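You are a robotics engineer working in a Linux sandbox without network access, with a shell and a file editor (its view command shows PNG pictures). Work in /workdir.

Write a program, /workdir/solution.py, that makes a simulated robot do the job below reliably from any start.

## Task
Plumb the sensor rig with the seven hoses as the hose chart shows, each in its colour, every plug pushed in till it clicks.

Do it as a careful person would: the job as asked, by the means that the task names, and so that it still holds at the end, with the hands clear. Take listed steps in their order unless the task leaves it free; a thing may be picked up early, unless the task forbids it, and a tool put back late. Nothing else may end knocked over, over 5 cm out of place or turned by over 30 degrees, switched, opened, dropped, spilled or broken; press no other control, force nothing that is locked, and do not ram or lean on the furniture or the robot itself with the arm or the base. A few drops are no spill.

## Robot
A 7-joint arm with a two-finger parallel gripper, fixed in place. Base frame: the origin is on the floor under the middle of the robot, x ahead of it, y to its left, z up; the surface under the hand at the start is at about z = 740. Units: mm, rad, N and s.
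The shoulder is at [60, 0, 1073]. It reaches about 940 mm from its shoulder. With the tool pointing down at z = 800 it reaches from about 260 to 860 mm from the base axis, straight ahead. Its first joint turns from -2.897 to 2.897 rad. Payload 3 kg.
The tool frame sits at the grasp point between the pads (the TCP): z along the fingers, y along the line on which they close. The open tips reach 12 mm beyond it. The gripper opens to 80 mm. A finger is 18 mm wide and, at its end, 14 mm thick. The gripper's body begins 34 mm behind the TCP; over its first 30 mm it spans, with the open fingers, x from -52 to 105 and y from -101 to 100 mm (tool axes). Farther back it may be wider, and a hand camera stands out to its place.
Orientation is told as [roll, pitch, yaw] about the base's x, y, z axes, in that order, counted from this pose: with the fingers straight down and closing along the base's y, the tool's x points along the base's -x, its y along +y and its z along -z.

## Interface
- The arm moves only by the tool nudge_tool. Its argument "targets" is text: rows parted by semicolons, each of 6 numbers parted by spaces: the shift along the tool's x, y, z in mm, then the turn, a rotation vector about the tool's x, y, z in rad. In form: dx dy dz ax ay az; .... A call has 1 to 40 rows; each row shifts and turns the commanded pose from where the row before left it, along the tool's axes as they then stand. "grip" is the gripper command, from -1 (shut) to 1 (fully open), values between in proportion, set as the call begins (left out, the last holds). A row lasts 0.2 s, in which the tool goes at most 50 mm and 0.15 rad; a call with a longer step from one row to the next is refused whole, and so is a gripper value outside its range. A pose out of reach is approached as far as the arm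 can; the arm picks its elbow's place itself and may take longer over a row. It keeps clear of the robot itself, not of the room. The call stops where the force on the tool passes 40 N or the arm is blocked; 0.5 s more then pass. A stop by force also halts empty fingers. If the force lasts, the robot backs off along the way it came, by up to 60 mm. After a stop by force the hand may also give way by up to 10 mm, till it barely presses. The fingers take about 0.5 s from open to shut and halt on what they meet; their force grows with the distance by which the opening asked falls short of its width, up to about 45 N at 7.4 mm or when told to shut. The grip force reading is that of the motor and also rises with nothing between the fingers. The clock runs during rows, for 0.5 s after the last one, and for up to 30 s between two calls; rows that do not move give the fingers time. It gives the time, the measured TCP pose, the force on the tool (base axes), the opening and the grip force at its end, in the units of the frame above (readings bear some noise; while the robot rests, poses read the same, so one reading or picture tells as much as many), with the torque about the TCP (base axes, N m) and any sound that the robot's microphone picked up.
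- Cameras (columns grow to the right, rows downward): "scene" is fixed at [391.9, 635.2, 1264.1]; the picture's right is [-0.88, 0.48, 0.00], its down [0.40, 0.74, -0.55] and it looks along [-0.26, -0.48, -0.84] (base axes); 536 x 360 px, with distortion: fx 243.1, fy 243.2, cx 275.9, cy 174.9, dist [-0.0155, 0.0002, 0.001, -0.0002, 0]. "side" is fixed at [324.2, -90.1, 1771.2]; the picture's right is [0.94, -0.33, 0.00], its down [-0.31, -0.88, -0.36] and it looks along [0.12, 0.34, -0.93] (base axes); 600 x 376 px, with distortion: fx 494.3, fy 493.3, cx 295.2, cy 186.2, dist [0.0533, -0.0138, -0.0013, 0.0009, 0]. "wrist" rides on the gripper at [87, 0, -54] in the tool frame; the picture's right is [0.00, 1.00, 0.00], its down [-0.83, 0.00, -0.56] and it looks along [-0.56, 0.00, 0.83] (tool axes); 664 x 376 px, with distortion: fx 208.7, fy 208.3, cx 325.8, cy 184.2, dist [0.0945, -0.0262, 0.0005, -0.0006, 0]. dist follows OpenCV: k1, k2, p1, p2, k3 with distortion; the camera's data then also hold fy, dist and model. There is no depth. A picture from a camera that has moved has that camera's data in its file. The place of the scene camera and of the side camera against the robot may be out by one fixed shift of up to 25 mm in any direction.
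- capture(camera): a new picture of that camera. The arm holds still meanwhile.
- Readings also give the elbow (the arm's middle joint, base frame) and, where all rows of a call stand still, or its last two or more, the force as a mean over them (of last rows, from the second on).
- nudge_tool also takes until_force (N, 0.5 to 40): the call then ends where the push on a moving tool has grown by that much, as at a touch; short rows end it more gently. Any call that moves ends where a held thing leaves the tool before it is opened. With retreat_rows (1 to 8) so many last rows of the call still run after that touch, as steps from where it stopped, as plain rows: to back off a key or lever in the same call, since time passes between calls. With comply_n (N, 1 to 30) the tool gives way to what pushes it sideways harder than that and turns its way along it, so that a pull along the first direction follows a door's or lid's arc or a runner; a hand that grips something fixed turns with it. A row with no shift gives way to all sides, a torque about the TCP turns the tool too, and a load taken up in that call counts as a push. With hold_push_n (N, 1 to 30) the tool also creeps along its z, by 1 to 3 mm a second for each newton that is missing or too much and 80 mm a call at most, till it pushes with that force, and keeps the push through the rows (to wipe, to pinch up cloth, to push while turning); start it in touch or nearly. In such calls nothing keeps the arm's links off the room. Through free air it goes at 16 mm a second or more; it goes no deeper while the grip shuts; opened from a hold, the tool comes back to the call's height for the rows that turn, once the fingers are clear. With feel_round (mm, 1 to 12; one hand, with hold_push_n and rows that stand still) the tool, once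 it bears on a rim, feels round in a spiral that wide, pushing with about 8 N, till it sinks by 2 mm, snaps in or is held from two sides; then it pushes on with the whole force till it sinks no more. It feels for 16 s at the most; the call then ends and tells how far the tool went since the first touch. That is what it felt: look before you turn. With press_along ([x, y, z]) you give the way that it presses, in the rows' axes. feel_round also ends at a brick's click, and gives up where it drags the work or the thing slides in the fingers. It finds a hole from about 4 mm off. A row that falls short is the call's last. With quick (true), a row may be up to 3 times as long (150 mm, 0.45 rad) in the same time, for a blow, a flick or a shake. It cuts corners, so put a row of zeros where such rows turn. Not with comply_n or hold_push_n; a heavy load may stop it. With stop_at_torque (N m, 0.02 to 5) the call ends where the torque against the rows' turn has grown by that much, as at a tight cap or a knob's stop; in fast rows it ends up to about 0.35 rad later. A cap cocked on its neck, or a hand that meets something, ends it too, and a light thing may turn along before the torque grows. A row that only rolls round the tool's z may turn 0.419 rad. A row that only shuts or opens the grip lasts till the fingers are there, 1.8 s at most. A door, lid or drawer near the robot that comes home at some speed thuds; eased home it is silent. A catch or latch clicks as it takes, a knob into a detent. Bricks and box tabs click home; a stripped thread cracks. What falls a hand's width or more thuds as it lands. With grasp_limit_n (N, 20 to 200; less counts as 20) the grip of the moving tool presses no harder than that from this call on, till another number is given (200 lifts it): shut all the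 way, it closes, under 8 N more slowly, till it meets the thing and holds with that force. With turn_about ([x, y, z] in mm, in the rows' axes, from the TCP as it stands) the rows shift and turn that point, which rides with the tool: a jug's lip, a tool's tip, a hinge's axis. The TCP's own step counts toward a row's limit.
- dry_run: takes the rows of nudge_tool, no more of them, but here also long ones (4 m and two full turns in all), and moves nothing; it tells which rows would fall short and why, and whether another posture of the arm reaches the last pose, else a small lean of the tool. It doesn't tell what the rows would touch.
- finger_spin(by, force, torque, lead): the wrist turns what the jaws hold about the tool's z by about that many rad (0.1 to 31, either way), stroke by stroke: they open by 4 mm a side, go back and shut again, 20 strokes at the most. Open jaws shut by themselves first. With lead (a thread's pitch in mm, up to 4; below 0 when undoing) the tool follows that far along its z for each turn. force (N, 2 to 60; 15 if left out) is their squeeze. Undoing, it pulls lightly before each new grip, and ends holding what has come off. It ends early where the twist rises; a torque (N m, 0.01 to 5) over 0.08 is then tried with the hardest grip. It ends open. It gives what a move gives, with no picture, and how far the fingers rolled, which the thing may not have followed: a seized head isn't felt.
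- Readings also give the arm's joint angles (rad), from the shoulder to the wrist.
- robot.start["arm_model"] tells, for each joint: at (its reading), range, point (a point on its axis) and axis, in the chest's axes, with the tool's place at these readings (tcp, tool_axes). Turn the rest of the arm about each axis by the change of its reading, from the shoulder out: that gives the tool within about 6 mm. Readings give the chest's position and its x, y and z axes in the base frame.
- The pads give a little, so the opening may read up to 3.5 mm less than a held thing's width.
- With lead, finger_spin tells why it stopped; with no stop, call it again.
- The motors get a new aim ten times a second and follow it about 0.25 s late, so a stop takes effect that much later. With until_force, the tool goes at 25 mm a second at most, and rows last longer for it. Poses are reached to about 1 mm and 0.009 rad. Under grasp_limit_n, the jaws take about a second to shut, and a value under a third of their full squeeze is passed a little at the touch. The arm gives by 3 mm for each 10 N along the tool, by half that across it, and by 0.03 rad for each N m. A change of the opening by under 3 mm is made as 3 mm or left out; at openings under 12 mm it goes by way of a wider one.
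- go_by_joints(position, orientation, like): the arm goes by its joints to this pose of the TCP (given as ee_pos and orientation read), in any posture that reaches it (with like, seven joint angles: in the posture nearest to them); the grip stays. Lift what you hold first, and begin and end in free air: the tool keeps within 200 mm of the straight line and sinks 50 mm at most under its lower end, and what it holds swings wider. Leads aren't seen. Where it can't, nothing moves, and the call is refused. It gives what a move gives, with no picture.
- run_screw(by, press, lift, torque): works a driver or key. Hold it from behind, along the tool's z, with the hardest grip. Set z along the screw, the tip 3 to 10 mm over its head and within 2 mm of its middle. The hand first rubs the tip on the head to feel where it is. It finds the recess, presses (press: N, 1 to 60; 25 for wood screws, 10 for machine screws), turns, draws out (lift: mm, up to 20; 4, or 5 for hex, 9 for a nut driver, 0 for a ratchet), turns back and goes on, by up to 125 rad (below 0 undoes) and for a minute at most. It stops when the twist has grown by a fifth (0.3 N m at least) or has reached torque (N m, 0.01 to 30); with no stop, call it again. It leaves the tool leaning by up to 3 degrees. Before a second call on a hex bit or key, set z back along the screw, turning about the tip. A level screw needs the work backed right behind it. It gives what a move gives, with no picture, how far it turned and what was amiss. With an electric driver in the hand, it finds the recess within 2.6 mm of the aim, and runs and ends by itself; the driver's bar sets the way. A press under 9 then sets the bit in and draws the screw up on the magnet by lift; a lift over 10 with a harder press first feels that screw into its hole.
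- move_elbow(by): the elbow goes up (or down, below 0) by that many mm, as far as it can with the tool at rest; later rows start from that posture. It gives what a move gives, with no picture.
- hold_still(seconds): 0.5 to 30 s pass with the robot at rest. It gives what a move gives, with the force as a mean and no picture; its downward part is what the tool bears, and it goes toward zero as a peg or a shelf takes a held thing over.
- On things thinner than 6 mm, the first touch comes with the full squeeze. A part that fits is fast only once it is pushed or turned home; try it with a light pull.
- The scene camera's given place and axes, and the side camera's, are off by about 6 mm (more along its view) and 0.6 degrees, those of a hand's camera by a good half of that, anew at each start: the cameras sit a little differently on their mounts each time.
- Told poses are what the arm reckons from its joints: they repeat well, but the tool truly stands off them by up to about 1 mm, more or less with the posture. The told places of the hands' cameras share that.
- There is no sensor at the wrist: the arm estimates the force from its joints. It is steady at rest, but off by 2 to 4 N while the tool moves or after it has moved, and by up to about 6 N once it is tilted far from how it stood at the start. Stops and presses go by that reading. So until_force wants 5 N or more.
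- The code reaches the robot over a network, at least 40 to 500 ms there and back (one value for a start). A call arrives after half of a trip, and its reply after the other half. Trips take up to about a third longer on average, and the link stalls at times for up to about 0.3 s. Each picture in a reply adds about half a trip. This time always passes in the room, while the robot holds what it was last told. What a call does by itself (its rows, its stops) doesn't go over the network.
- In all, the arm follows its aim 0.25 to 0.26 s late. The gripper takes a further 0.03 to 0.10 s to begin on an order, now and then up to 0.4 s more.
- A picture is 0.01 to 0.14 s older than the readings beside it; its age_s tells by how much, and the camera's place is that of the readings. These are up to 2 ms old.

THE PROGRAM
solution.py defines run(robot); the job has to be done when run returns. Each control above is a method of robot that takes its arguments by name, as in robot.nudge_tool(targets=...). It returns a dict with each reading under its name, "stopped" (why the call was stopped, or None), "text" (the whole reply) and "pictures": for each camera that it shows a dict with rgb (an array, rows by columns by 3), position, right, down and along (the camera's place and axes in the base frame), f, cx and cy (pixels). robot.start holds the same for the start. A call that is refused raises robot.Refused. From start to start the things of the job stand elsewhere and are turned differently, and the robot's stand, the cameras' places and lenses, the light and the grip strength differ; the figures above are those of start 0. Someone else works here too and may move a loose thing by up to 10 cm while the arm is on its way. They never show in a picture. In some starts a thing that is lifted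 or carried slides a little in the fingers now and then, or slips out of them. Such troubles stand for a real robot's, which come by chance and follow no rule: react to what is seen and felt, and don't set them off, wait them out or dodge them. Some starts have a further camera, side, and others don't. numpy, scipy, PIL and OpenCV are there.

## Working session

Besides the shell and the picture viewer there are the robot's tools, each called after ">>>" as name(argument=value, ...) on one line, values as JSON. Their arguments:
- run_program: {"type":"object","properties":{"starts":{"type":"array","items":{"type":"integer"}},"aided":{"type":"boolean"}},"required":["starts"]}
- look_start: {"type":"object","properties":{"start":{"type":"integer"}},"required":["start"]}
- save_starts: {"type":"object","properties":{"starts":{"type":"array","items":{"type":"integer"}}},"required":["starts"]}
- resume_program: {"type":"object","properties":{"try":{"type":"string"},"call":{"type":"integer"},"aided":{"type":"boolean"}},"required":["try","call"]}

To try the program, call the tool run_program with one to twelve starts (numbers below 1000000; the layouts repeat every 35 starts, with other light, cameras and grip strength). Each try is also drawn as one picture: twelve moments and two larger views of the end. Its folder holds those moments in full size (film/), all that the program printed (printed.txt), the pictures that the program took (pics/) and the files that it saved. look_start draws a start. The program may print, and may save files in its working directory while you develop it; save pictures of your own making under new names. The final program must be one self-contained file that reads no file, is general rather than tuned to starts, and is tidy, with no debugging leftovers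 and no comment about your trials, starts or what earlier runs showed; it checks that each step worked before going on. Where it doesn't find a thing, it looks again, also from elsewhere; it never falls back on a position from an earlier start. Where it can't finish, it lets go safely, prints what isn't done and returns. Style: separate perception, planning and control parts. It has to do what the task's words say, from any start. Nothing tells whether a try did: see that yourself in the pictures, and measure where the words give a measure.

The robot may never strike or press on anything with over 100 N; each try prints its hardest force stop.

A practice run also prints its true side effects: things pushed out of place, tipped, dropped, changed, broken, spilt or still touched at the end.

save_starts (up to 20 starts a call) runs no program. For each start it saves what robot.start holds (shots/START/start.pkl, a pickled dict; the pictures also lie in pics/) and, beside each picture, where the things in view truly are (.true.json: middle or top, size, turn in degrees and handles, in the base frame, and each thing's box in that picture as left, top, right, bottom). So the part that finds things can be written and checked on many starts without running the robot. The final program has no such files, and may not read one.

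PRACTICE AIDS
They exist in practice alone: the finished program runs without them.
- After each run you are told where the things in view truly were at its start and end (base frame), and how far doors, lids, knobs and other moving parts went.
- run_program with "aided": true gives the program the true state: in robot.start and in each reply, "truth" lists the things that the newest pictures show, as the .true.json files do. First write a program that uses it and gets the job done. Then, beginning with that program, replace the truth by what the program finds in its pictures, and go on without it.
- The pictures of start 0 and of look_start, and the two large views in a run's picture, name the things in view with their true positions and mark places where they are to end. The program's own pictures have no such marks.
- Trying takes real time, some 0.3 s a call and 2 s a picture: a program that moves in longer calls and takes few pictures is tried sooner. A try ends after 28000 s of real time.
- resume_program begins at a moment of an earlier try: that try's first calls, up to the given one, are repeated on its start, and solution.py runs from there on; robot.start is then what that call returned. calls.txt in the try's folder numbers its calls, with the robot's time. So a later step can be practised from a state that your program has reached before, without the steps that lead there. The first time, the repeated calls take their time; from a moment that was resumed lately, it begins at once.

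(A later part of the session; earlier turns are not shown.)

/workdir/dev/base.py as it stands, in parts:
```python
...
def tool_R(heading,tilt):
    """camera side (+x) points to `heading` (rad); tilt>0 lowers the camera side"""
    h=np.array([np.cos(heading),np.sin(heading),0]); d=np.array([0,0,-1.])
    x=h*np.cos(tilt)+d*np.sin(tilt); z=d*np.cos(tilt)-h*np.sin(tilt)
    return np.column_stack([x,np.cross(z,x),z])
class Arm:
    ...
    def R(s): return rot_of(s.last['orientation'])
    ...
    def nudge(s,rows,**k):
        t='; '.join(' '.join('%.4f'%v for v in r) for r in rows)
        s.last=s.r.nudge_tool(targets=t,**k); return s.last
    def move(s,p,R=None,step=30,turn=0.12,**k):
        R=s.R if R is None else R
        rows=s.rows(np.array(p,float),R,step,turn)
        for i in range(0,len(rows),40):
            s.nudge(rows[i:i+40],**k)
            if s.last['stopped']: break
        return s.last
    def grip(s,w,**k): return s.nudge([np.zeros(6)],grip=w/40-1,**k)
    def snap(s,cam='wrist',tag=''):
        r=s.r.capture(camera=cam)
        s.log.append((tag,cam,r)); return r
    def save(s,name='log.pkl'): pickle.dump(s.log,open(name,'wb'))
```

```bash
cd /workdir && cat dev/findrig.py dev/fitrig2.py dev/feas.py; cat dev/e6.py
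```

```text
import sys; sys.path.insert(0,'/workdir/dev')
from camlib import *
import pickle,time
PORTS={'1':(32,38,796.6),'2':(32,-38,796.6),'3':(-32,38,796.6),'4':(-32,-38,796.6),'V':(0,0,796.6),
'A':(28,-119.3,786.3),'B':(28,-175.4,786.3),'C':(-30,-119.3,786.3),'D':(-30,-175.4,786.3),
'P':(107.6,46,810.4),'E':(107.6,-26,800.4),'F':(107.6,-74,800.4),'G':(107.6,-136.2,800.4),'H':(107.6,-184.3,800.4)}
def orange(rgb):
    f=rgb.astype(np.float32); r,g,b=f[...,0],f[...,1],f[...,2]
    return np.clip(np.minimum(r-g,2.5*(g-b)+10),0,None)/(r+g+b+40)
def find(c):
    res=3.; xs=np.arange(100,1000,res); ys=np.arange(-650,800,res)
    X,Y=np.meshgrid(xs,ys); o=orange(c.rgb); maps={}
    for z in set(p[2] for p in PORTS.values()):
        P=np.c_[X.ravel(),Y.ravel(),np.full(X.size,z)]; Q=(P-c.p)@c.R
        ok=(Q[:,2]>40)&(np.hypot(Q[:,0],Q[:,1])<1.8*Q[:,2]); uv=c.proj(P); uv[~ok]=-9
        uv=uv.reshape(*X.shape,2).astype(np.float32)
        m=cv2.remap(o,uv[...,0],uv[...,1],cv2.INTER_LINEAR)
        m=cv2.GaussianBlur(m,(0,0),1.3); m=m-cv2.morphologyEx(m,cv2.MORPH_OPEN,np.ones((9,9)))
        maps[z]=np.pad(np.clip((cv2.GaussianBlur(m,(0,0),1.)-.01)/.05,0,1),80)
    best=(0,)
    for yaw in np.radians(np.arange(-180,180,2.)):
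        s=np.zeros(X.shape,np.float32)
        for f,l,z in PORTS.values():
            i=int(round((f*np.sin(yaw)+l*np.cos(yaw))/res))+80; j=int(round((f*np.cos(yaw)-l*np.sin(yaw))/res))+80
            s+=maps[z][i:i+X.shape[0],j:j+X.shape[1]]
        s=cv2.GaussianBlur(s,(0,0),1); _,v,_,(j,i)=cv2.minMaxLoc(s)
        if v>best[0]: best=(v,xs[j],ys[i],np.degrees(yaw))
    return best
if __name__=='__main__':
    out={}
    for i in range(35):
        s=pickle.load(open(f'/workdir/shots/{i}/start.pkl','rb')); t=time.time()
        r={k:find(Cam(p)) for k,p in s['pictures'].items()}
        print(i,*['%s %.1f (%.0f %.0f %.0f)'%(k,*v) for k,v in r.items()])
        out[i]=r['wrist'][1:] if r['wrist'][0]>7 else max(r.values())[1:]
    pickle.dump(out,open('/workdir/dev/rigs.pkl','wb'))
import sys; sys.path.insert(0,'/workdir/dev')
from camlib import *
from scipy.optimize import least_squares
fs=[f'/workdir/runs/003_start0/pics/{n:03d}_wrist.png' for n in (5,8,10,12,15,17,20,22,28)]
cams=[load(f) for f in fs]
d=np.load('/workdir/dev/rig0.npz'); P=d['P'].copy(); e=d['e']
names='D C B A 4 3 V 2 1 G F E H P'.split()
s=664/900
P[:2]=cams[0].corrected(e).onz(np.array([(307,203),(367,201)])*s,786)
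res_=0.25
g=(np.arange(64)+.5)*res_-8; rr=np.hypot(*np.meshgrid(g,g))
T=cv2.GaussianBlur(((rr>3.2)&(rr<7)).astype(np.float32),(0,0),2); M=(rr<6.2).astype(np.float32)
def meas(c,p):
    uv=c.proj(p)[0]
    if (p-c.p)@c.R[:,2]<20 or not(10<uv[0]<654 and 10<uv[1]<366): return None,0,None
    o=ortho(c,p,np.pi/2,p[2],24,24,res_); f=o.astype(np.float32)
    m=(f[...,0]-f[...,2])
    sc=cv2.matchTemplate(m,T,cv2.TM_CCOEFF_NORMED,mask=M); _,v,_,(x,y)=cv2.minMaxLoc(sc)
    if min(x,y)==0 or max(x,y)==sc.shape[0]-1: return None,0,o
    dx=.5*(sc[y,x-1]-sc[y,x+1])/(sc[y,x-1]-2*sc[y,x]+sc[y,x+1]); dy=.5*(sc[y-1,x]-sc[y+1,x])/(sc[y-1,x]-2*sc[y,x]+sc[y+1,x])
    q=p+np.array([(x+dx-16)*res_,-(y+dy-16)*res_,0])
    return c.proj(q)[0],v,o
for it in range(3):
    A=[];tiles=[]
    for j,c in enumerate(cams):
        cc=c.corrected(e); row=[]
        for k in range(14):
            u,v,o=meas(cc,P[k]); o=np.zeros((96,96,3),np.uint8) if o is None else o
            cv2.putText(o,'%.2f'%v,(0,10),0,.35,(255,255,0)); row.append(o)
            if v>0.7: A.append((j,k,u))
        tiles.append(np.hstack(row))
    def res(x):
        cc=[c.corrected(x[:6]) for c in cams]; Q=x[6:].reshape(-1,3)
        return np.r_[np.concatenate([cc[j].proj(Q[k])[0]-u for j,k,u in A]),x[:3]/20,x[3:6]/0.05]
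    r=least_squares(res,np.r_[e,P.ravel()],loss='soft_l1',f_scale=.3); e=r.x[:6]; P=r.x[6:].reshape(-1,3)
    print(len(A),np.sqrt(np.mean(r.fun**2)),e.round(4))
cv2.imwrite('/workdir/view/b.png',np.vstack(tiles[:6])[:,:,::-1])
N=dict(zip(names,P))
rt=(N['4']-N['3']+N['2']-N['1']+N['D']-N['C']+N['B']-N['A']+3*(N['H']-N['P']))[:2]; rt/=np.linalg.norm(rt); fw=np.array([-rt[1],rt[0]])
print('fw',np.degrees(np.arctan2(fw[1],fw[0])),N['V'])
for n in names:
    d=(N[n]-N['V'])[:2]; print(n,round(d@fw,2),round(-d@rt,2),round(N[n][2],2))
np.savez('/workdir/dev/rig1.npz',P=P,e=e)
yaw=np.arctan2(fw[1],fw[0])
c=load('/workdir/runs/003_start0/pics/032_wrist.png').corrected(e)
o=ortho(c,[289,258],np.radians(46),754.5,80,40,0.08)
for x in range(0,81,5): cv2.line(o,(int(x/.08),0),(int(x/.08),20 if x%10 else 40),(255,255,255))
for x in range(0,41,5): cv2.line(o,(0,int(x/.08)),(20 if x%10 else 40,int(x/.08)),(255,255,255))
cv2.imwrite('/workdir/view/a.png',o[:,:,::-1])
import sys; sys.path.insert(0,'/workdir/dev')
from base import *; from kin import *; from findrig import PORTS
from scipy.spatial import ConvexHull
import itertools
rigs=pickle.load(open('/workdir/dev/rigs.pkl','rb'))
def hull(prof,y): return ConvexHull([(x,s*y,z) for x,z in prof for s in(-1,1)]).equations
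PARTS={'body':hull([(21,-34),(-21,-34),(32,-95),(-32,-95),(32,-126),(-32,-126)],102),
'box':hull([(-52,-45),(-20,-45),(-52,-95),(-20,-95)],23),
'cam':hull([(97,-47),(77,-61),(90,-80),(110,-66)],22),
'stalk':hull([(90,-63),(93,-72),(28,-92),(30,-101)],10),
'fing':hull([(9,12),(-9,12),(11,-34),(-11,-34)],22)}
def clear(p,R,pts,parts=PARTS):
    q=(pts-p)@R
    return min((q@E[:,:3].T+E[:,3]).max(1).min() for E in parts.values())
B=[(-81,140,-217,106,752),(-65,54,-62,62,780),(-65,51,-200,-94,770),(70,127,-205,-115,784),(70,127,-93,-7,784),(69,128,16,92,794),(-21,5,62,106,781)]
blk=np.concatenate([[(f,l,b[4]) for f in np.linspace(b[0],b[1],int((b[1]-b[0])/5)+1) for l in np.linspace(b[2],b[3],int((b[3]-b[2])/5)+1)] for b in B])
def ring(c,r,z): return [(c[0]+r*np.cos(t),c[1]+r*np.sin(t),c[2]+z) for t in np.arange(0,6.28,.52)]
def post(n): return np.array(ring(PORTS[n],8,0)+ring(PORTS[n],8,-8))
def plug(n): return np.array(ring(PORTS[n],6.5,10)+ring(PORTS[n],6.5,21.5)+ring(PORTS[n],3,30)+ring(PORTS[n],2,36))
if __name__=='__main__':
    phi=np.radians(float(sys.argv[1])); HS=range(0,360,30)
    K=Kin(pickle.load(open('/workdir/shots/0/start.pkl','rb')))
    print('hdg ',*['%7d'%h for h in HS])
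    for n,P in PORTS.items():
        row=[];row2=[]
        for h in HS:
            R=tool_R(np.radians(h),phi); off=np.array([9*np.cos(np.radians(h)),9*np.sin(np.radians(h)),17]); p=np.array(P)+off
            c=clear(p,R,np.concatenate([blk]+[post(m) for m in PORTS if m!=n]))
            bad=''.join(m for m in PORTS if m!=n and clear(p,R,plug(m))<2)
            ok=0
            if c>0:
              for i,(x,y,yaw) in rigs.items():
                Z=Rot.from_euler('z',yaw,degrees=True).as_matrix(); pw=Z@p+[x,y,0]; Rw=Z@R
                az=np.arctan2(pw[1],pw[0]); hw=np.radians(h+yaw)
                q=np.array([az,0.3,0,2,0,0.9,(az-(hw-np.pi)+3.927)%(2*np.pi)-3.927])
                q,_=K.ik(pw,tool_R(hw,phi/2),q,20); q,o=K.ik(pw,Rw,q,40,0.1); ok+=o and abs(q[2])<0.9
            row.append('%3d/%-3d'%(c,ok) if c>0 else '   x   '); row2.append('%-7s'%(bad if c>0 else ''))
        print(n,'  ',*row); print('    ',*row2,flush=True)
FW=np.radians(45.09); V=np.array([478.7,223.76,796.8])
fw=np.array([np.cos(FW),np.sin(FW),0]); lf=np.array([-fw[1],fw[0],0]); UP=np.array([0,0,1.])
PORTS={'1':(32,38,0),'2':(32,-38,0),'3':(-32,38,0),'4':(-32,-38,0),'V':(0,0,0),'A':(28.2,-119.3,-10.4),'B':(28.2,-175.5,-10.4),'C':(-30,-119.3,-10.4),'D':(-30,-175.5,-10.4)}
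def port(n): f,l,z=PORTS[n]; return V+f*fw+l*lf+z*UP
def run(robot):
    a=Arm(robot)
    def st(tag,col='yellow'):
        T=[t for t in a.last['truth'] if t['name']==col+' hose plug']; T.sort(key=lambda t:np.linalg.norm(t['centre']-a.p))
        t=T[0]; F=np.array(a.last.get('mean force',a.last['force'])); B=np.column_stack([hv,np.cross(UP,hv),UP])
        print(tag,'F',(F@B).round(1),'g',a.last['gripper_force'],'tip',((a.p+a.R@tip-P)@B).round(1),'true c',((t['centre']-P)@B).round(1),'in hand',(a.R.T@(t['centre']-a.p)).round(1),'tilt',t['tilt'],a.last.get('heard',''),(a.last['stopped'] or '')[:20])
    h=np.radians(-44.5); ax=np.array([np.cos(h),np.sin(h),0]); th=np.radians(49)
    c=np.array([316,285,754.3]); R=tool_R(h,-th)
    tcp=c-ax*6+UP*9.2
    a.grip(28)
    a.move(tcp+UP*150,R); a.snap('wrist'); a.move(tcp+UP*15,R); a.move(tcp,R,step=5)
    a.grip(0)
    g=a.R.T@(c-a.p); d=a.R.T@ax; tip=g+d*21; print('g',g,'tip',tip)
    a.move(a.p+UP*120)
    hd=FW+np.radians(232); hv=np.array([np.cos(hd),np.sin(hd),0]); yv=np.cross(UP,hv); phi=np.pi/2-th
    R2=tool_R(hd,phi); P=port('4')
    a.move(P+UP*70-R2@tip,R2); a.snap('wrist')
    for dh,dy,mis in ((0,0,0),(2,0,0),(3.5,0,0),(5,0,0),(7,0,0),(10,0,0),(-3.5,0,0),(0,3.5,0),(0,0,8),(0,0,16),(0,0,24)):
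        R2=tool_R(hd,phi-np.radians(mis))
        a.move(P+UP*4+hv*dh+yv*dy-R2@tip,R2); 
        a.move(P-UP*15+hv*dh+yv*dy-R2@tip,R2,step=2,until_force=9); st('probe %s %s %s'%(dh,dy,mis))
        a.nudge([np.r_[a.R.T@-UP*2.5,0,0,0],np.zeros(6),np.zeros(6)]); st('     more')
        if mis==16: a.snap('wrist')
        a.move(a.p*[1,1,0]+UP*(P[2]+4-(R2@tip)[2]),step=8); st('     up')
    hd=FW+np.radians(270); hv=np.array([np.cos(hd),np.sin(hd),0]); R2=tool_R(hd,np.radians(15))
    P=V+lf*62+fw*-42; P[2]=780
    a.move(a.p+UP*50); a.move(P+UP*70-hv*7-R2@tip,R2); a.move(P-UP*4-hv*7-R2@tip,R2,step=15,until_force=8); st('beside')
    a.grip(0,grasp_limit_n=20)
    for i in range(9):
        a.nudge([np.r_[a.R.T@(hv*2+UP*0.2),0,0,0],np.zeros(6),np.zeros(6)]); st('push')
    a.snap('wrist')
    a.nudge([np.r_[a.R.T@(-hv*2),0,0,0],np.zeros(6)],grip=-1,grasp_limit_n=200); st('firm')
    a.move(a.p+UP*50); a.snap('wrist'); st('end')
    a.save()
```

View /workdir/start0/pics/000_side.png

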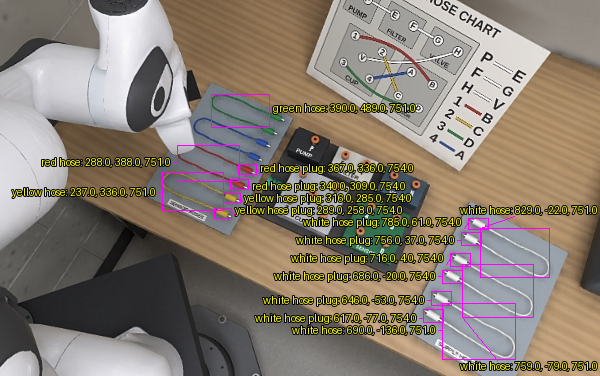

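```bash
cd /workdir && ls runs/008_start0 runs/008_start0/pics runs/004_start0/pics runs/003_start0/pics | head -150; cat dev/mont.py; python3 dev/mont.py view/a.png 2 1328 $(ls runs/008_start0/pics/*_wrist.png | head -6)
```

```text
runs/003_start0/pics:
000_scene.json
000_scene.png
000_side.json
000_side.png
000_wrist.json
000_wrist.png
002_wrist.json
002_wrist.png
005_wrist.json
005_wrist.png
008_wrist.json
008_wrist.png
010_wrist.json
010_wrist.png
012_wrist.json
012_wrist.png
015_wrist.json
015_wrist.png
017_wrist.json
017_wrist.png
020_wrist.json
020_wrist.png
022_wrist.json
022_wrist.png
023_side.json
023_side.png
024_scene.json
024_scene.png
028_wrist.json
028_wrist.png
032_wrist.json
032_wrist.png
036_wrist.json
036_wrist.png
037_side.json
037_side.png
038_scene.json
038_scene.png

runs/004_start0/pics:
000_scene.json
000_scene.png
000_side.json
000_side.png
000_wrist.json
000_wrist.png
005_wrist.json
005_wrist.png
006_scene.json
006_scene.png
010_wrist.json
010_wrist.png
012_wrist.json
012_wrist.png
015_wrist.json
015_wrist.png
016_scene.json
016_scene.png
018_wrist.json
018_wrist.png
019_scene.json
019_scene.png
021_wrist.json
021_wrist.png
022_scene.json
022_scene.png
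023_side.json
023_side.png
026_wrist.json
026_wrist.png
027_scene.json
027_scene.png
028_side.json
028_side.png
038_wrist.json
038_wrist.png
039_scene.json
039_scene.png
040_side.json
040_side.png
044_wrist.json
044_wrist.png
045_scene.json
045_scene.png
046_side.json
046_side.png
048_wrist.json
048_wrist.png

runs/008_start0:
calls.txt
film
film.png
log.pkl
pics
printed.txt
solution.py

runs/008_start0/pics:
000_scene.json
000_scene.png
000_side.json
000_side.png
000_wrist.json
000_wrist.png
004_wrist.json
004_wrist.png
011_wrist.json
011_wrist.png
060_wrist.json
060_wrist.png
083_wrist.json
083_wrist.png
087_wrist.json
087_wrist.png
import cv2,sys,numpy as np
def mont(files,out,cols=3,w=640,labels=None):
    ims=[]
    for i,f in enumerate(files):
        im=cv2.imread(f) if isinstance(f,str) else f
        if im is None: im=np.zeros((376,664,3),np.uint8)
        s=w/im.shape[1]
        im=cv2.resize(im,(w,int(im.shape[0]*s)),interpolation=cv2.INTER_CUBIC if s>1 else cv2.INTER_AREA)
        cv2.putText(im,str(labels[i] if labels else (f[-25:] if isinstance(f,str) else i)),(3,14),0,0.45,(0,255,255),1)
        ims.append(im)
    h=max(i.shape[0] for i in ims)
    rows=(len(ims)+cols-1)//cols
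    M=np.zeros((rows*h,cols*w,3),np.uint8)
    for i,im in enumerate(ims):
        M[(i//cols)*h:(i//cols)*h+im.shape[0],(i%cols)*w:(i%cols+1)*w]=im
    cv2.imwrite(out,M)
if __name__=='__main__':
    mont(sys.argv[4:],sys.argv[1],int(sys.argv[2]),int(sys.argv[3]))
```

View /workdir/view/a.png

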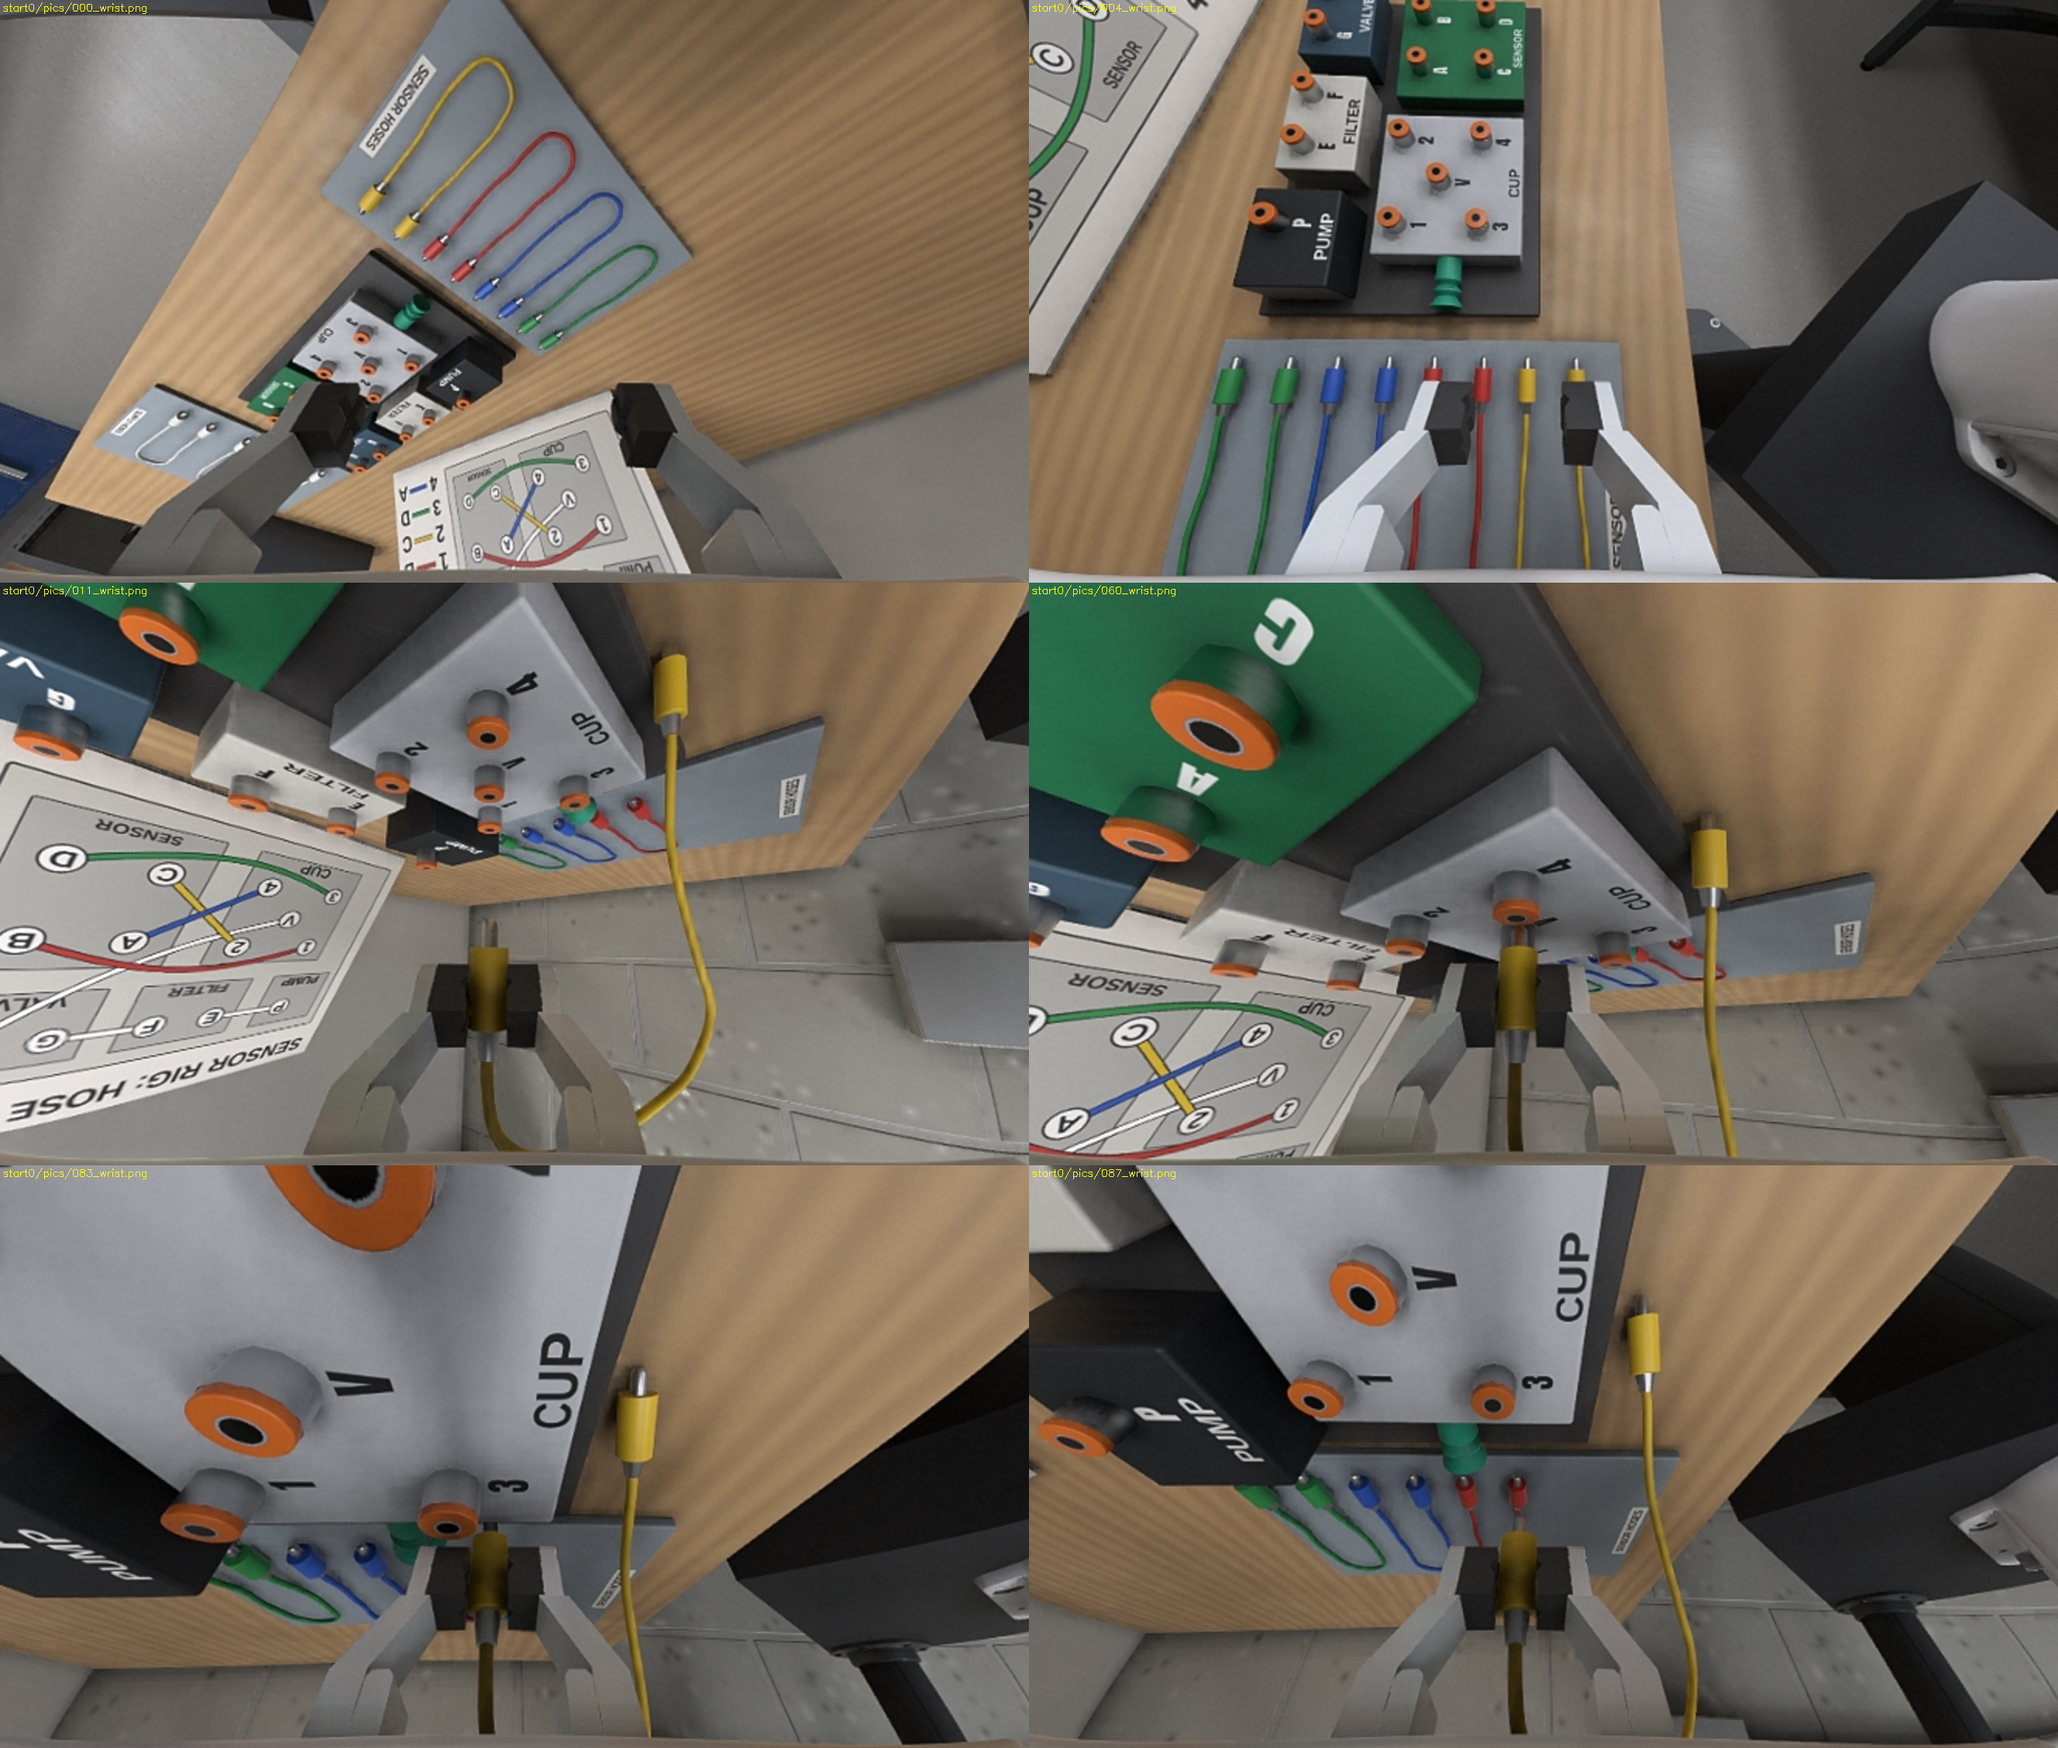

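```bash
cd /workdir && cat shots/0/pics/000_wrist.true.json | head -c 1500; echo; cat > dev/e7.py <<'EOF'
FW=np.radians(45.09); V=np.array([478.7,223.76,796.8])
fw=np.array([np.cos(FW),np.sin(FW),0]); lf=np.array([-fw[1],fw[0],0]); UP=np.array([0,0,1.])
PORTS={'1':(32,38,0),'2':(32,-38,0),'3':(-32,38,0),'4':(-32,-38,0),'V':(0,0,0),'A':(28.2,-119.3,-10.4),'B':(28.2,-175.5,-10.4),'C':(-30,-119.3,-10.4),'D':(-30,-175.5,-10.4)}
def port(n): f,l,z=PORTS[n]; return V+f*fw+l*lf+z*UP
def run(robot):
    a=Arm(robot)
    def st(tag):
        T=[t for t in a.last['truth'] if t['name']==col+' hose plug']; T.sort(key=lambda t:np.linalg.norm(t['centre']-a.p))
        t=T[0]; F=np.array(a.last.get('mean force',a.last['force'])); B=np.column_stack([hv,np.cross(UP,hv),UP])
        print(tag,'F',(F@B).round(1),'g',a.last['gripper_force'],a.last['grip_width'],'tip',((a.p+a.R@tip-P)@B).round(1),'true c',((t['centre']-P)@B).round(1),'in hand',(a.R.T@(t['centre']-a.p)).round(1),'tilt',t['tilt'],a.last.get('heard',''),(a.last['stopped'] or '')[:20])
    def rel(*ds,**k): a.nudge([np.r_[a.R.T@d,0,0,0] for d in ds]+[np.zeros(6)]*2,**k)
    for col,c,th,pn,hdg in (('yellow',(316,285,754.3),45,'4',232),('red',(367,336,754.3),25,'D',250)):
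        h=np.radians(-44.5); ax=np.array([np.cos(h),np.sin(h),0]); th=np.radians(th)
        a.grip(28,grasp_limit_n=200)
        c=np.array(c); R=tool_R(h,-th)
        a.move(a.p+UP*80); a.move(c+UP*150,R); a.snap('wrist')
        T=[t for t in a.last['truth'] if t['name']==col+' hose plug']; T.sort(key=lambda t:np.linalg.norm(t['centre']-c)); print(T[0]); c=np.array(T[0]['centre'],float); c[2]=754.4
        h=np.radians(-44.5)
        tcp=c-ax*(4-6*np.cos(th)+9*np.sin(th)*0+2)+UP*(12*np.cos(th)+9*np.sin(th)-5.5)
        tcp=c-ax*(6 if col=='yellow' else 5)+UP*(12*np.cos(th)+9*np.sin(th)-5.5)
        a.move(tcp+UP*15,R); a.move(tcp,R,step=5); a.snap('wrist')
        a.grip(0)
        g=a.R.T@(c-a.p); d=a.R.T@ax; tip=g+d*21; print('g',g,'tip',tip)
        a.move(a.p+UP*200)
        hd=FW+np.radians(hdg); hv=np.array([np.cos(hd),np.sin(hd),0]); yv=np.cross(UP,hv); phi=np.pi/2-th
        P=port(pn)
        if col=='yellow':
            R2=tool_R(hd,phi)
            a.move(P+UP*70-R2@tip,R2); a.snap('wrist')
            for dy in (0,-2,-4,-5.5,-7,-9,4,6):
                a.move(P+UP*2+yv*dy-R2@tip,R2); a.move(P+UP*2+yv*dy-R2@tip,R2); st('   over')
                a.move(P-UP*14+yv*dy-R2@tip,R2,step=1,until_force=6); st('probe %s'%dy)
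                a.move(a.p*[1,1,0]+UP*(P[2]+2-(R2@tip)[2]),step=8)
            R2=tool_R(hd,np.radians(36)); Q=P-fw*22-lf*14
            a.move(Q+UP*2-R2@tip,R2); a.move(Q-UP*30-R2@tip,R2,step=1,until_force=6); st('flat'); a.snap('wrist')
            a.move(a.p+UP*30)
        R2=tool_R(hd,np.radians(20)); lean=phi-np.radians(20); d=R2@(a.R.T@a.R@d)
        a.move(P+UP*60-R2@tip,R2); a.move(P+UP*2-R2@tip,R2); a.move(P+UP*2-R2@tip,R2); st('over'); a.snap('wrist')
        a.move(P-UP*10-R2@tip,R2,step=1,until_force=5); st('in'); a.snap('wrist')
        a.grip(0,grasp_limit_n=20)
        L=25; n=int(np.degrees(lean)/5)
        for i in range(n):
            b0,b1=lean*(1-i/n),lean*(1-(i+1)/n)
            rel(L*(np.sin(b0)-np.sin(b1))*hv+UP*(L*(np.cos(b1)-np.cos(b0))-0.15)); st('swing')
        a.snap('wrist')
        a.grip(0,grasp_limit_n=200)
        for i in range(10):
            rel(-UP*1.5); st('push')
            if a.last.get('heard'): break
        a.snap('wrist')
        a.grip(24); a.move(a.p+UP*60); st('end'); a.snap('wrist'); a.snap('scene')
    a.save()
EOF
cat dev/base.py dev/e7.py > solution.py
```

```text
{"time_s": 0.0, "things": [{"name": "red hose", "centre": [288.0, 388.0, 751.0], "corners": [[234.0, 419.0, 750.0], [327.0, 322.0, 754.0], [354.0, 349.0, 754.0], [257.0, 440.0, 750.0]], "top_z": 755.0, "box": [287, 85, 372, 168]}, {"name": "red hose plug", "centre": [340.0, 309.0, 754.0], "size": [13.0, 13.0, 42.0], "yaw": 45.0, "tilt": 90, "foot_top_z": [748.0, 761.0], "box": [272, 150, 291, 169]}, {"name": "red hose plug", "centre": [367.0, 336.0, 754.0], "size": [13.0, 13.0, 42.0], "yaw": -135.0, "tilt": 90, "foot_top_z": [748.0, 761.0], "box": [290, 166, 308, 183]}, {"name": "white hose", "centre": [829.0, -22.0, 751.0], "corners": [[859.0, -78.0, 750.0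], [880.0, -58.0, 750.0], [797.0, 47.0, 754.0], [768.0, 23.0, 754.0]], "top_z": 755.0}, {"name": "white hose plug", "centre": [756.0, 37.0, 754.0], "size": [13.0, 13.0, 42.0], "yaw": -140.0, "tilt": 90, "foot_top_z": [748.0, 761.0]}, {"name": "white hose plug", "centre": [785.0, 61.0, 754.0], "size": [13.0, 13.0, 42.0], "yaw": 39.0, "tilt": 90, "foot_top_z": [748.0, 761.0], "box": [199, 303, 210, 311]}, {"name": "white hose", "centre": [759.0, -79.0, 751.0], "corners": [[790.0, -135.0, 750.0], [810.0, -115.0, 750.0], [727.0, -10.0, 754.0], [698.0, -35.0, 754.0]], "top_z": 755.0, "box": [127, 290, 152, 309]}, {"name": "white hose plug", "centre": [686.0, -20.0, 754.0], "size": [13.0, 13.0, 42.0], "yaw": -140.0, "tilt": 90, "foot_top_z": [748.0, 761.0], "box": [151, 282, 163, 292]}, {"name": "white hose plug", "centre": [716.
```

>>> run_program(starts=[0], aided=true)

```text
start 0: the program ran to its end; ended at 136 s after 118 calls; force stops 0; side effects: none; picture: runs/009_start0/film.png
truly, at the start (base frame, mm): red hose middle [288.0, 388.0, 751.0]; red hose plug middle [340.0, 309.0, 754.0], turned 45.0 degrees; red hose plug middle [367.0, 336.0, 754.0], turned -135.0 degrees; white hose middle [829.0, -22.0, 751.0]; white hose plug middle [756.0, 37.0, 754.0], turned -140.0 degrees; white hose plug middle [785.0, 61.0, 754.0], turned 39.0 degrees; white hose middle [759.0, -79.0, 751.0]; white hose plug middle [686.0, -20.0, 754.0], turned -140.0 degrees; white hose plug middle [716.0, 4.0, 754.0], turned 39.0 degrees; white hose middle [690.0, -136.0, 751.0]; white hose plug middle [617.0, -77.0, 754.0], turned -140.0 degrees; white hose plug middle [646.0, -53.0, 754.0], turned 39.0 degrees; yellow hose middle [237.0, 336.0, 751.0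]; yellow hose plug middle [289.0, 258.0, 754.0], turned -133.0 degrees; yellow hose plug middle [316.0, 285.0, 754.0], turned -134.0 degrees; green hose middle [390.0, 489.0, 751.0]
truly, at the end (base frame, mm): red hose middle [504.0, 206.0, 784.0]; red hose plug middle [376.0, 274.0, 760.0], turned -11.0 degrees; red hose plug middle [580.0, 78.0, 790.0], turned -153.0 degrees; white hose middle [829.0, -22.0, 751.0]; white hose plug middle [756.0, 37.0, 754.0], turned -140.0 degrees; white hose plug middle [785.0, 61.0, 754.0], turned 39.0 degrees; white hose middle [759.0, -79.0, 751.0]; white hose plug middle [686.0, -20.0, 754.0], turned -140.0 degrees; white hose plug middle [716.0, 4.0, 754.0], turned 39.0 degrees; white hose middle [690.0, -136.0, 751.0]; white hose plug middle [617.0, -77.0, 754.0], turned -140.0 degrees; white hose plug middle [646.0, -53.0, 754.0], turned 39.0 degrees; yellow hose middle [437.0, 235.0, 847.0]; yellow hose plug middle [388.0, 190.0, 756.0], turned 41.0 degrees; yellow hose plug middle [483.0, 176.0, 806.0], turned 91.0 degrees; green hose middle [390.0, 489.0, 751.0]
.7  -0.   17.6] in hand [ 1.2 -0.1 11.7] tilt 45  
in F [ 2.1 -0.2 -0.7] g 45.0 11.3 tip [ 0.1  0.5 -5.5] true c [-14.6   0.4   9.6] in hand [ 0.9 -0.2 12. ] tilt 46  stopped in row 12: t
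swing F [-1.5  1.4 -0.5] g 19.9 11.8 tip [ 1.2  0.1 -3.8] true c [-13.7  -0.   11.6] in hand [ 0.6 -0.2 11.8] tilt 47  
swing F [-1.3  0.5  1.3] g 19.7 11.8 tip [ 3.8 -0.2 -2.8] true c [-10.5  -0.4  12.6] in hand [ 1.1 -0.1 11.5] tilt 47  
swing F [ 0.6 -0.6 -0.9] g 19.8 11.8 tip [ 5.6 -0.5 -1.8] true c [-9.2  0.1 13.6] in hand [ 0.7 -0.8 11.6] tilt 47  
swing F [ 0.8 -1.9 -1. ] g 19.6 11.8 tip [ 7.5 -0.3 -1.3] true c [-7.   0.2 13.6] in hand [ 1.1 -0.7 12. ] tilt 47  
swing F [ 0.2 -3.3 -1. ] g 19.7 11.8 tip [ 9.6 -0.1 -0.5] true c [-4.7  0.2 14.6] in hand [ 1.2 -0.5 11.8] tilt 47  
swing F [ 0.6 -2.1 -0.3] g 19.4 11.8 tip [11.9 -0.1  0.6] true c [-2.9 -0.6 15.6] in hand [ 0.8  0.2 12. ] tilt 47  
swing F [ 1.9 -2.1  0.2] g 19.1 11.8 tip [13.8  0.2  0.4] true c [-0.3  0.3 15.6] in hand [ 1.4 -0.4 11.6] tilt 47  
swing F [ 1.6 -1.7 -0.3] g 18.9 11.8 tip [16.1 -0.2  0.4] true c [ 1.5 -0.5 15.6] in hand [ 1.   0.1 11.8] tilt 47  
swing F [ 2.  -2.3 -0.2] g 19.6 11.8 tip [18.1  0.3  0.2] true c [ 3.3  0.9 15.6] in hand [ 0.7 -0.8 11.6] tilt 47  
push F [ 0.8 -1.  -0.1] g 45.0 11.3 tip [18.4 -0.1 -1.1] true c [ 3.8 -0.5 14.6] in hand [ 0.7  0.1 11.3] tilt 47  
push F [ 0.9 -0.4 -0.4] g 44.6 11.3 tip [18.3 -0.1 -2.4] true c [ 3.8 -0.5 13.6] in hand [ 0.7  0.1 11. ] tilt 47  
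push F [-0.1 -0.4  0.2] g 44.4 11.3 tip [18.1 -0.4 -3.7] true c [ 3.8 -0.5 11.6] in hand [ 1.2 -0.2 11.6] tilt 47  
push F [ 0.4 -0.6  0.3] g 44.8 11.3 tip [18.5 -0.3 -5.4] true c [ 3.8 -0.5  9.6] in hand [ 1.  -0.1 12. ] tilt 47  
push F [1.5 0.  1. ] g 45.1 11.3 tip [18.3 -0.2 -6.7] true c [ 3.8 -0.5  8.6] in hand [ 1.  -0.  11.6] tilt 47  
push F [2.3 0.3 2.2] g 44.7 11.3 tip [18.7 -0.1 -7.2] true c [4.2 0.5 8.6] in hand [ 0.9 -0.9 11.2] tilt 47  
push F [ 4.  -0.2  5.5] g 45.0 11.3 tip [19.3 -0.3 -8.2] true c [5.1 0.  7.6] in hand [ 1.1 -0.5 11.1] tilt 48  
push F [3.4 0.2 8.3] g 44.3 11.3 tip [20.   0.1 -8.7] true c [5.1 0.  6.6] in hand [ 0.6 -0.2 11.8] tilt 48  
push F [ 3.7 -0.8 10.4] g 44.6 11.3 tip [20.6  0.4 -9.9] true c [6.4 0.5 5.6] in hand [ 1.4 -0.3 11.3] tilt 50  
push F [ 3.7 -0.8 11.8] g 44.9 11.3 tip [ 20.4   0.4 -10.4] true c [6.4 0.5 5.6] in hand [ 1.3 -0.4 10.8] tilt 52  
end F [ 1.5 -3.  -1. ] g 0.0 24.4 tip [18.6 -0.6 46.3] true c [-0.2 -1.9  3.6] in hand [16.4  0.8 67.7] tilt 90
```

```bash
cd /workdir; head -c 7000 runs/009_start0/printed.txt; ls runs/009_start0/pics
```

```text
{'name': 'yellow hose plug', 'centre': [316.0, 285.0, 754.0], 'size': [13.0, 13.0, 42.0], 'yaw': -134.0, 'tilt': 90, 'foot_top_z': [748.0, 761.0]}
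g [-3.35406582 -0.14963503 10.36039825] tip [11.50108779 -0.22219525 25.20354974]
   over F [ 1.  -0.3 -2.4] g 44.6 11.3 tip [-0.2  0.1  2.8] true c [-0.9 -0.9 23.2] in hand [-3.3  0.8 11.2] tilt 1  
probe 0 F [ 1.4  1.6 -1.1] g 45.0 11.3 tip [-0.8  0.9 -3.6] true c [-0.7  0.1 16.2] in hand [-2.5  0.6 11.1] tilt 0  stopped in row 9: th
   over F [ 2.4  1.  -0.1] g 45.0 11.3 tip [-0.8 -2.   1.9] true c [-1.1 -2.9 22.2] in hand [-3.2  0.8 11.2] tilt 0  
probe -2 F [ 2.  -0.   0.9] g 45.0 11.3 tip [ 0.3 -2.2 -2.4] true c [-0.1 -3.  18.2] in hand [-3.4  0.8 11. ] tilt 1  stopped in row 7: th
   over F [ 2.1  2.6 -1.2] g 44.7 11.3 tip [-0.3 -3.9  2.8] true c [-0.4 -5.  23.2] in hand [-3.   1.  10.8] tilt 1  
probe -4 F [2.3 2.5 0.6] g 45.3 11.3 tip [-0.3 -3.7 -2.3] true c [-0.2 -4.  18.2] in hand [-3.   0.2 10.7] tilt 1  stopped in row 8: th
   over F [ 2.8  0.6 -1.5] g 45.3 11.3 tip [-0.5 -5.3  1.8] true c [-0.5 -6.  22.2] in hand [-2.9  0.5 10.8] tilt 1  
probe -5.5 F [ 0.7  0.8 -1.5] g 44.9 11.3 tip [-0.3 -5.  -2.4] true c [-0.5 -6.  18.2] in hand [-3.2  0.8 10.8] tilt 1  stopped in row 8: th
   over F [ 0.9 -0.5 -1.8] g 44.4 11.3 tip [ 0.4 -7.1  2.2] true c [ 0.3 -8.1 22.2] in hand [-2.7  0.8 11.1] tilt 1  
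probe -7 F [ 3.5 -0.6  2.5] g 44.6 11.3 tip [ 1.  -7.2 -2.5] true c [ 0.3 -8.1 18.2] in hand [-3.6  0.7 11.1] tilt 1  stopped in row 7: th
   over F [ 3.5  0.7 -2. ] g 44.6 11.3 tip [-0.2 -9.8  1.8] true c [ -0.1 -11.1  22.2] in hand [-2.8  1.  10.7] tilt 1  
probe -9 F [ 2.  -3.   0.7] g 44.7 11.3 tip [  0.4  -9.9 -10.8] true c [ -0.1 -11.1   9.2] in hand [-2.9  1.1 11.4] tilt 1  stopped in row 15: t
   over F [ 1.5  3.1 -1.2] g 45.9 11.3 tip [0.4 4.1 1.9] true c [-0.4  3.  22.2] in hand [-3.3  0.9 11.4] tilt 1  
probe 4 F [3.3 0.9 1.2] g 45.0 11.3 tip [ 1.1  4.7 -2.3] true c [ 0.8  3.9 18.2] in hand [-3.3  0.6 10.9] tilt 1  stopped in row 6: th
   over F [ 2.9  1.3 -0.2] g 45.2 11.3 tip [-0.8  5.9  2.4] true c [-1.2  4.2 23.2] in hand [-3.5  1.4 10.7] tilt 1  
probe 6 F [ 0.8  0.2 -1.1] g 45.1 11.3 tip [-0.6  5.6 -2.4] true c [-1.2  4.2 18.2] in hand [-3.6  1.2 11.1] tilt 1  stopped in row 9: th
flat F [ 2.  -0.3  1.7] g 45.2 11.3 tip [ 25.4  -8.1 -16.6] true c [22.3 -8.8  3.2] in hand [-2.5  0.5 11. ] tilt 10  stopped in row 22: t
over F [-0.   0.4 -0.3] g 45.0 11.3 tip [ 0.3 -0.   2.7] true c [-8.9 -0.9 21.2] in hand [-3.4  0.7 10.9] tilt 26  
in F [ 2.3  1.2 -0.4] g 45.2 11.3 tip [-0.5  0.7 -3.7] true c [-9.8  0.2 15.2] in hand [-3.7  0.2 10.6] tilt 25  stopped in row 10: t
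swing F [-0.5  2.4 -1.5] g 19.9 12.0 tip [ 0.5  0.5 -3.4] true c [-8.9 -0.9 15.2] in hand [-3.8  1.1 11. ] tilt 22  
swing F [-2.9  2.1  0.5] g 20.4 12.0 tip [ 2.3  0.4 -2.6] true c [-7.8 -0.1 16.2] in hand [-4.5  0.2 11. ] tilt 18  
swing F [-2.7  2.1  1.6] g 21.3 12.0 tip [ 3.8  0.3 -2. ] true c [-5.8 -0.3 16.2] in hand [-3.8  0.3 11.4] tilt 15  
swing F [-2.   0.3  2.9] g 21.2 12.0 tip [ 6.2  0.5 -1.7] true c [-4.8 -0.4 16.2] in hand [-5.1  0.7 12.2] tilt 9  
swing F [-1.2 -0.7  3.5] g 21.2 12.2 tip [ 8.7  0.5 -1.6] true c [-2.8 -0.7 16.2] in hand [-5.4  0.9 12.4] tilt 5  
push F [-1.3  0.1  4.9] g 45.5 11.8 tip [ 8.8  0.5 -2.1] true c [-2.8 -0.7 16.2] in hand [-5.7  0.9 12. ] tilt 5  
push F [-1.4 -0.   6.8] g 45.0 11.8 tip [ 8.9  0.5 -3. ] true c [-2.8 -0.7 15.2] in hand [-5.8  0.9 12.1] tilt 5  
push F [-1.3 -0.2 10.3] g 44.5 11.8 tip [ 8.9  0.7 -3.9] true c [-2.7  0.3 14.2] in hand [-5.6  0.1 12.2] tilt 5  
push F [-1.2 -0.7 12.3] g 45.1 11.8 tip [ 8.8  0.6 -4.1] true c [-2.7  0.3 14.2] in hand [-5.7  0.1 12. ] tilt 5  
push F [-1.3 -0.9 15.7] g 45.4 11.8 tip [ 8.9  0.6 -4.6] true c [-2.7  0.3 14.2] in hand [-5.9  0.1 11.6] tilt 5  
push F [-1.7 -1.8 19.3] g 45.0 11.8 tip [ 9.   0.7 -5.1] true c [-2.7  0.3 13.2] in hand [-5.9  0.1 12.1] tilt 4  
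push F [-0.5 -3.3 22.4] g 44.9 11.8 tip [ 9.   1.  -5.5] true c [-2.7  0.3 13.2] in hand [-6.   0.5 11.7] tilt 4  
push F [-2.  -2.6 21.1] g 45.5 11.8 tip [ 9.4  0.9 -8.3] true c [-1.7  0.2 10.2] in hand [-5.4  0.5 11.7] tilt 4  
push F [-1.3 -1.8 21.7] g 45.6 11.8 tip [ 9.5  0.8 -8.5] true c [-1.7  0.2 10.2] in hand [-5.5  0.4 11.6] tilt 4  
push F [-0.  -1.9 23.9] g 45.0 11.8 tip [ 9.4  0.8 -9.5] true c [-1.7  0.2  9.2] in hand [-5.5  0.3 11.6] tilt 4 snap 
end F [ 1.  -0.9  0.2] g 0.1 23.7 tip [ 9.7 -0.6 43.1] true c [-1.7  0.2  9.2] in hand [12.3 -1.1 60.9] tilt 3  
{'name': 'red hose plug', 'centre': [367.0, 336.0, 755.0], 'size': [13.0, 13.0, 42.0], 'yaw': -135.0, 'tilt': 90, 'foot_top_z': [748.0, 761.0]}
g [ 0.83575524 -0.24752263 12.2979773 ] tip [19.87957    -0.37516625 21.14765676]
over F [ 2.1 -1.6 -0.9] g 45.1 11.3 tip [0.6 0.2 2.3] true c [-13.7  -0.   17.6] in hand [ 1.2 -0.1 11.7] tilt 45  
in F [ 2.1 -0.2 -0.7] g 45.0 11.3 tip [ 0.1  0.5 -5.5] true c [-14.6   0.4   9.6] in hand [ 0.9 -0.2 12. ] tilt 46  stopped in row 12: t
swing F [-1.5  1.4 -0.5] g 19.9 11.8 tip [ 1.2  0.1 -3.8] true c [-13.7  -0.   11.6] in hand [ 0.6 -0.2 11.8] tilt 47  
swing F [-1.3  0.5  1.3] g 19.7 11.8 tip [ 3.8 -0.2 -2.8] true c [-10.5  -0.4  12.6] in hand [ 1.1 -0.1 11.5] tilt 47  
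swing F [ 0.6 -0.6 -0.9] g 19.8 11.8 tip [ 5.6 -0.5 -1.8] true c [-9.2  0.1 13.6] in hand [ 0.7 -0.8 11.6] tilt 47  
swing F [ 0.8 -1.9 -1. ] g 19.6 11.8 tip [ 7.5 -0.3 -1.3] true c [-7.   0.2 13.6] in hand [ 1.1 -0.7 12. ] tilt 47  
swing F [ 0.2 -3.3 -1. ] g 19.7 11.8 tip [ 9.6 -0.1 -0.5] true c [-4.7  0.2 14.6] in hand [ 1.2 -0.5 11.8] tilt 47  
swing F [ 0.6 -2.1 -0.3] g 19.4 11.8 tip [11.9 -0.1  0.6] true c [-2.9 -0.6 15.6] in hand [ 0.8  0.2 12. ] tilt 47  
swing F [ 1.9 -2.1  0.2] g 19.1 11.8 tip [13.8  0.2  0.4] true c [-0.3  0.3 15.6] in hand [ 1.4 -0.4 11.6] tilt 47  
swing F [ 1.6 -1.7 -0.3] g 18.9 11.8 tip [16.1 -0.2  0.4] true c [ 1.5 -0.5 15.6] in hand [ 1.   0.1 11.8] tilt 47  
swing F [ 2.  -2.3 -0.2] g 19.6 11.8 tip [18.1  0.3  0.2] true c [ 3.3  0.9 15.6] in hand [ 0.7 -0.8 11.6] tilt 47  
push F [ 0.8 -1.  -0.1] g 45.0 11.3 tip [18.4 -0.1 -1.1] true c [ 3.8 -0.5 14.6] in hand [ 0.7  0.1 11.3] tilt 47  
push F [ 0.9 -0.4 -0.4] g 44.6 11.3 tip [18.3 -0.1 -2.4] true c [ 3.8 -0.5 13.6] in hand [ 0.7  0.1 11. ] tilt 47  
push F [-0.1 -0.4  0.2] g 44.4 11.3 tip [18.1 -0.4 -3.7] true c [ 3.8 -0.5 11.6] in hand [ 1.2 -0.2 11.6] tilt 47  
push F [ 0.4 -0.6  0.3] g 44.8 11.3 tip [18.5 -0.3 -5.4] true c [ 3.8 -0.5  9.6] in hand [ 1.  -0.1 12. ] tilt 47  
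push F [1.5 0.  1. ] g 45.1 11.3 tip [18.3 -0.2 -6.7] true c [ 3.8 -0.5  8.6] in hand [ 1.  -0.  11.6] tilt 47  
push F [2.3 0.3 2.2] g 44.7 11.3 tip [18.7 -0.1 -7.2] true c [4.2 0.5 8.6] in hand [ 0.9 -0.9 11.2] tilt 47  
push F [ 4.  -0.2  5.5] g 45.0 11.3 tip [19.3 -0.3 -8.2] true c [5.1 0.  7.6] in hand [ 1.1 -0.5 11.1] tilt 48  
push F [3.4 0.2 8.3] g 44.3 11.3 tip [20.   0.1 -8.7] true c [5.1 0.  6.6] in hand [ 0.6 -0.2 11.8] tilt 48  
push F [ 3.7 -0.8 10.4] g 44.000_scene.json
000_scene.png
000_side.json
000_side.png
000_wrist.json
000_wrist.png
005_wrist.json
005_wrist.png
008_wrist.json
008_wrist.png
013_wrist.json
013_wrist.png
056_wrist.json
056_wrist.png
061_wrist.json
061_wrist.png
064_wrist.json
064_wrist.png
072_wrist.json
072_wrist.png
086_wrist.json
086_wrist.png
090_wrist.json
090_wrist.png
091_scene.json
091_scene.png
096_wrist.json
096_wrist.png
099_wrist.json
099_wrist.png
106_wrist.json
106_wrist.png
109_wrist.json
109_wrist.png
121_wrist.json
121_wrist.png
135_wrist.json
135_wrist.png
138_wrist.json
138_wrist.png
139_scene.json
139_scene.png
```

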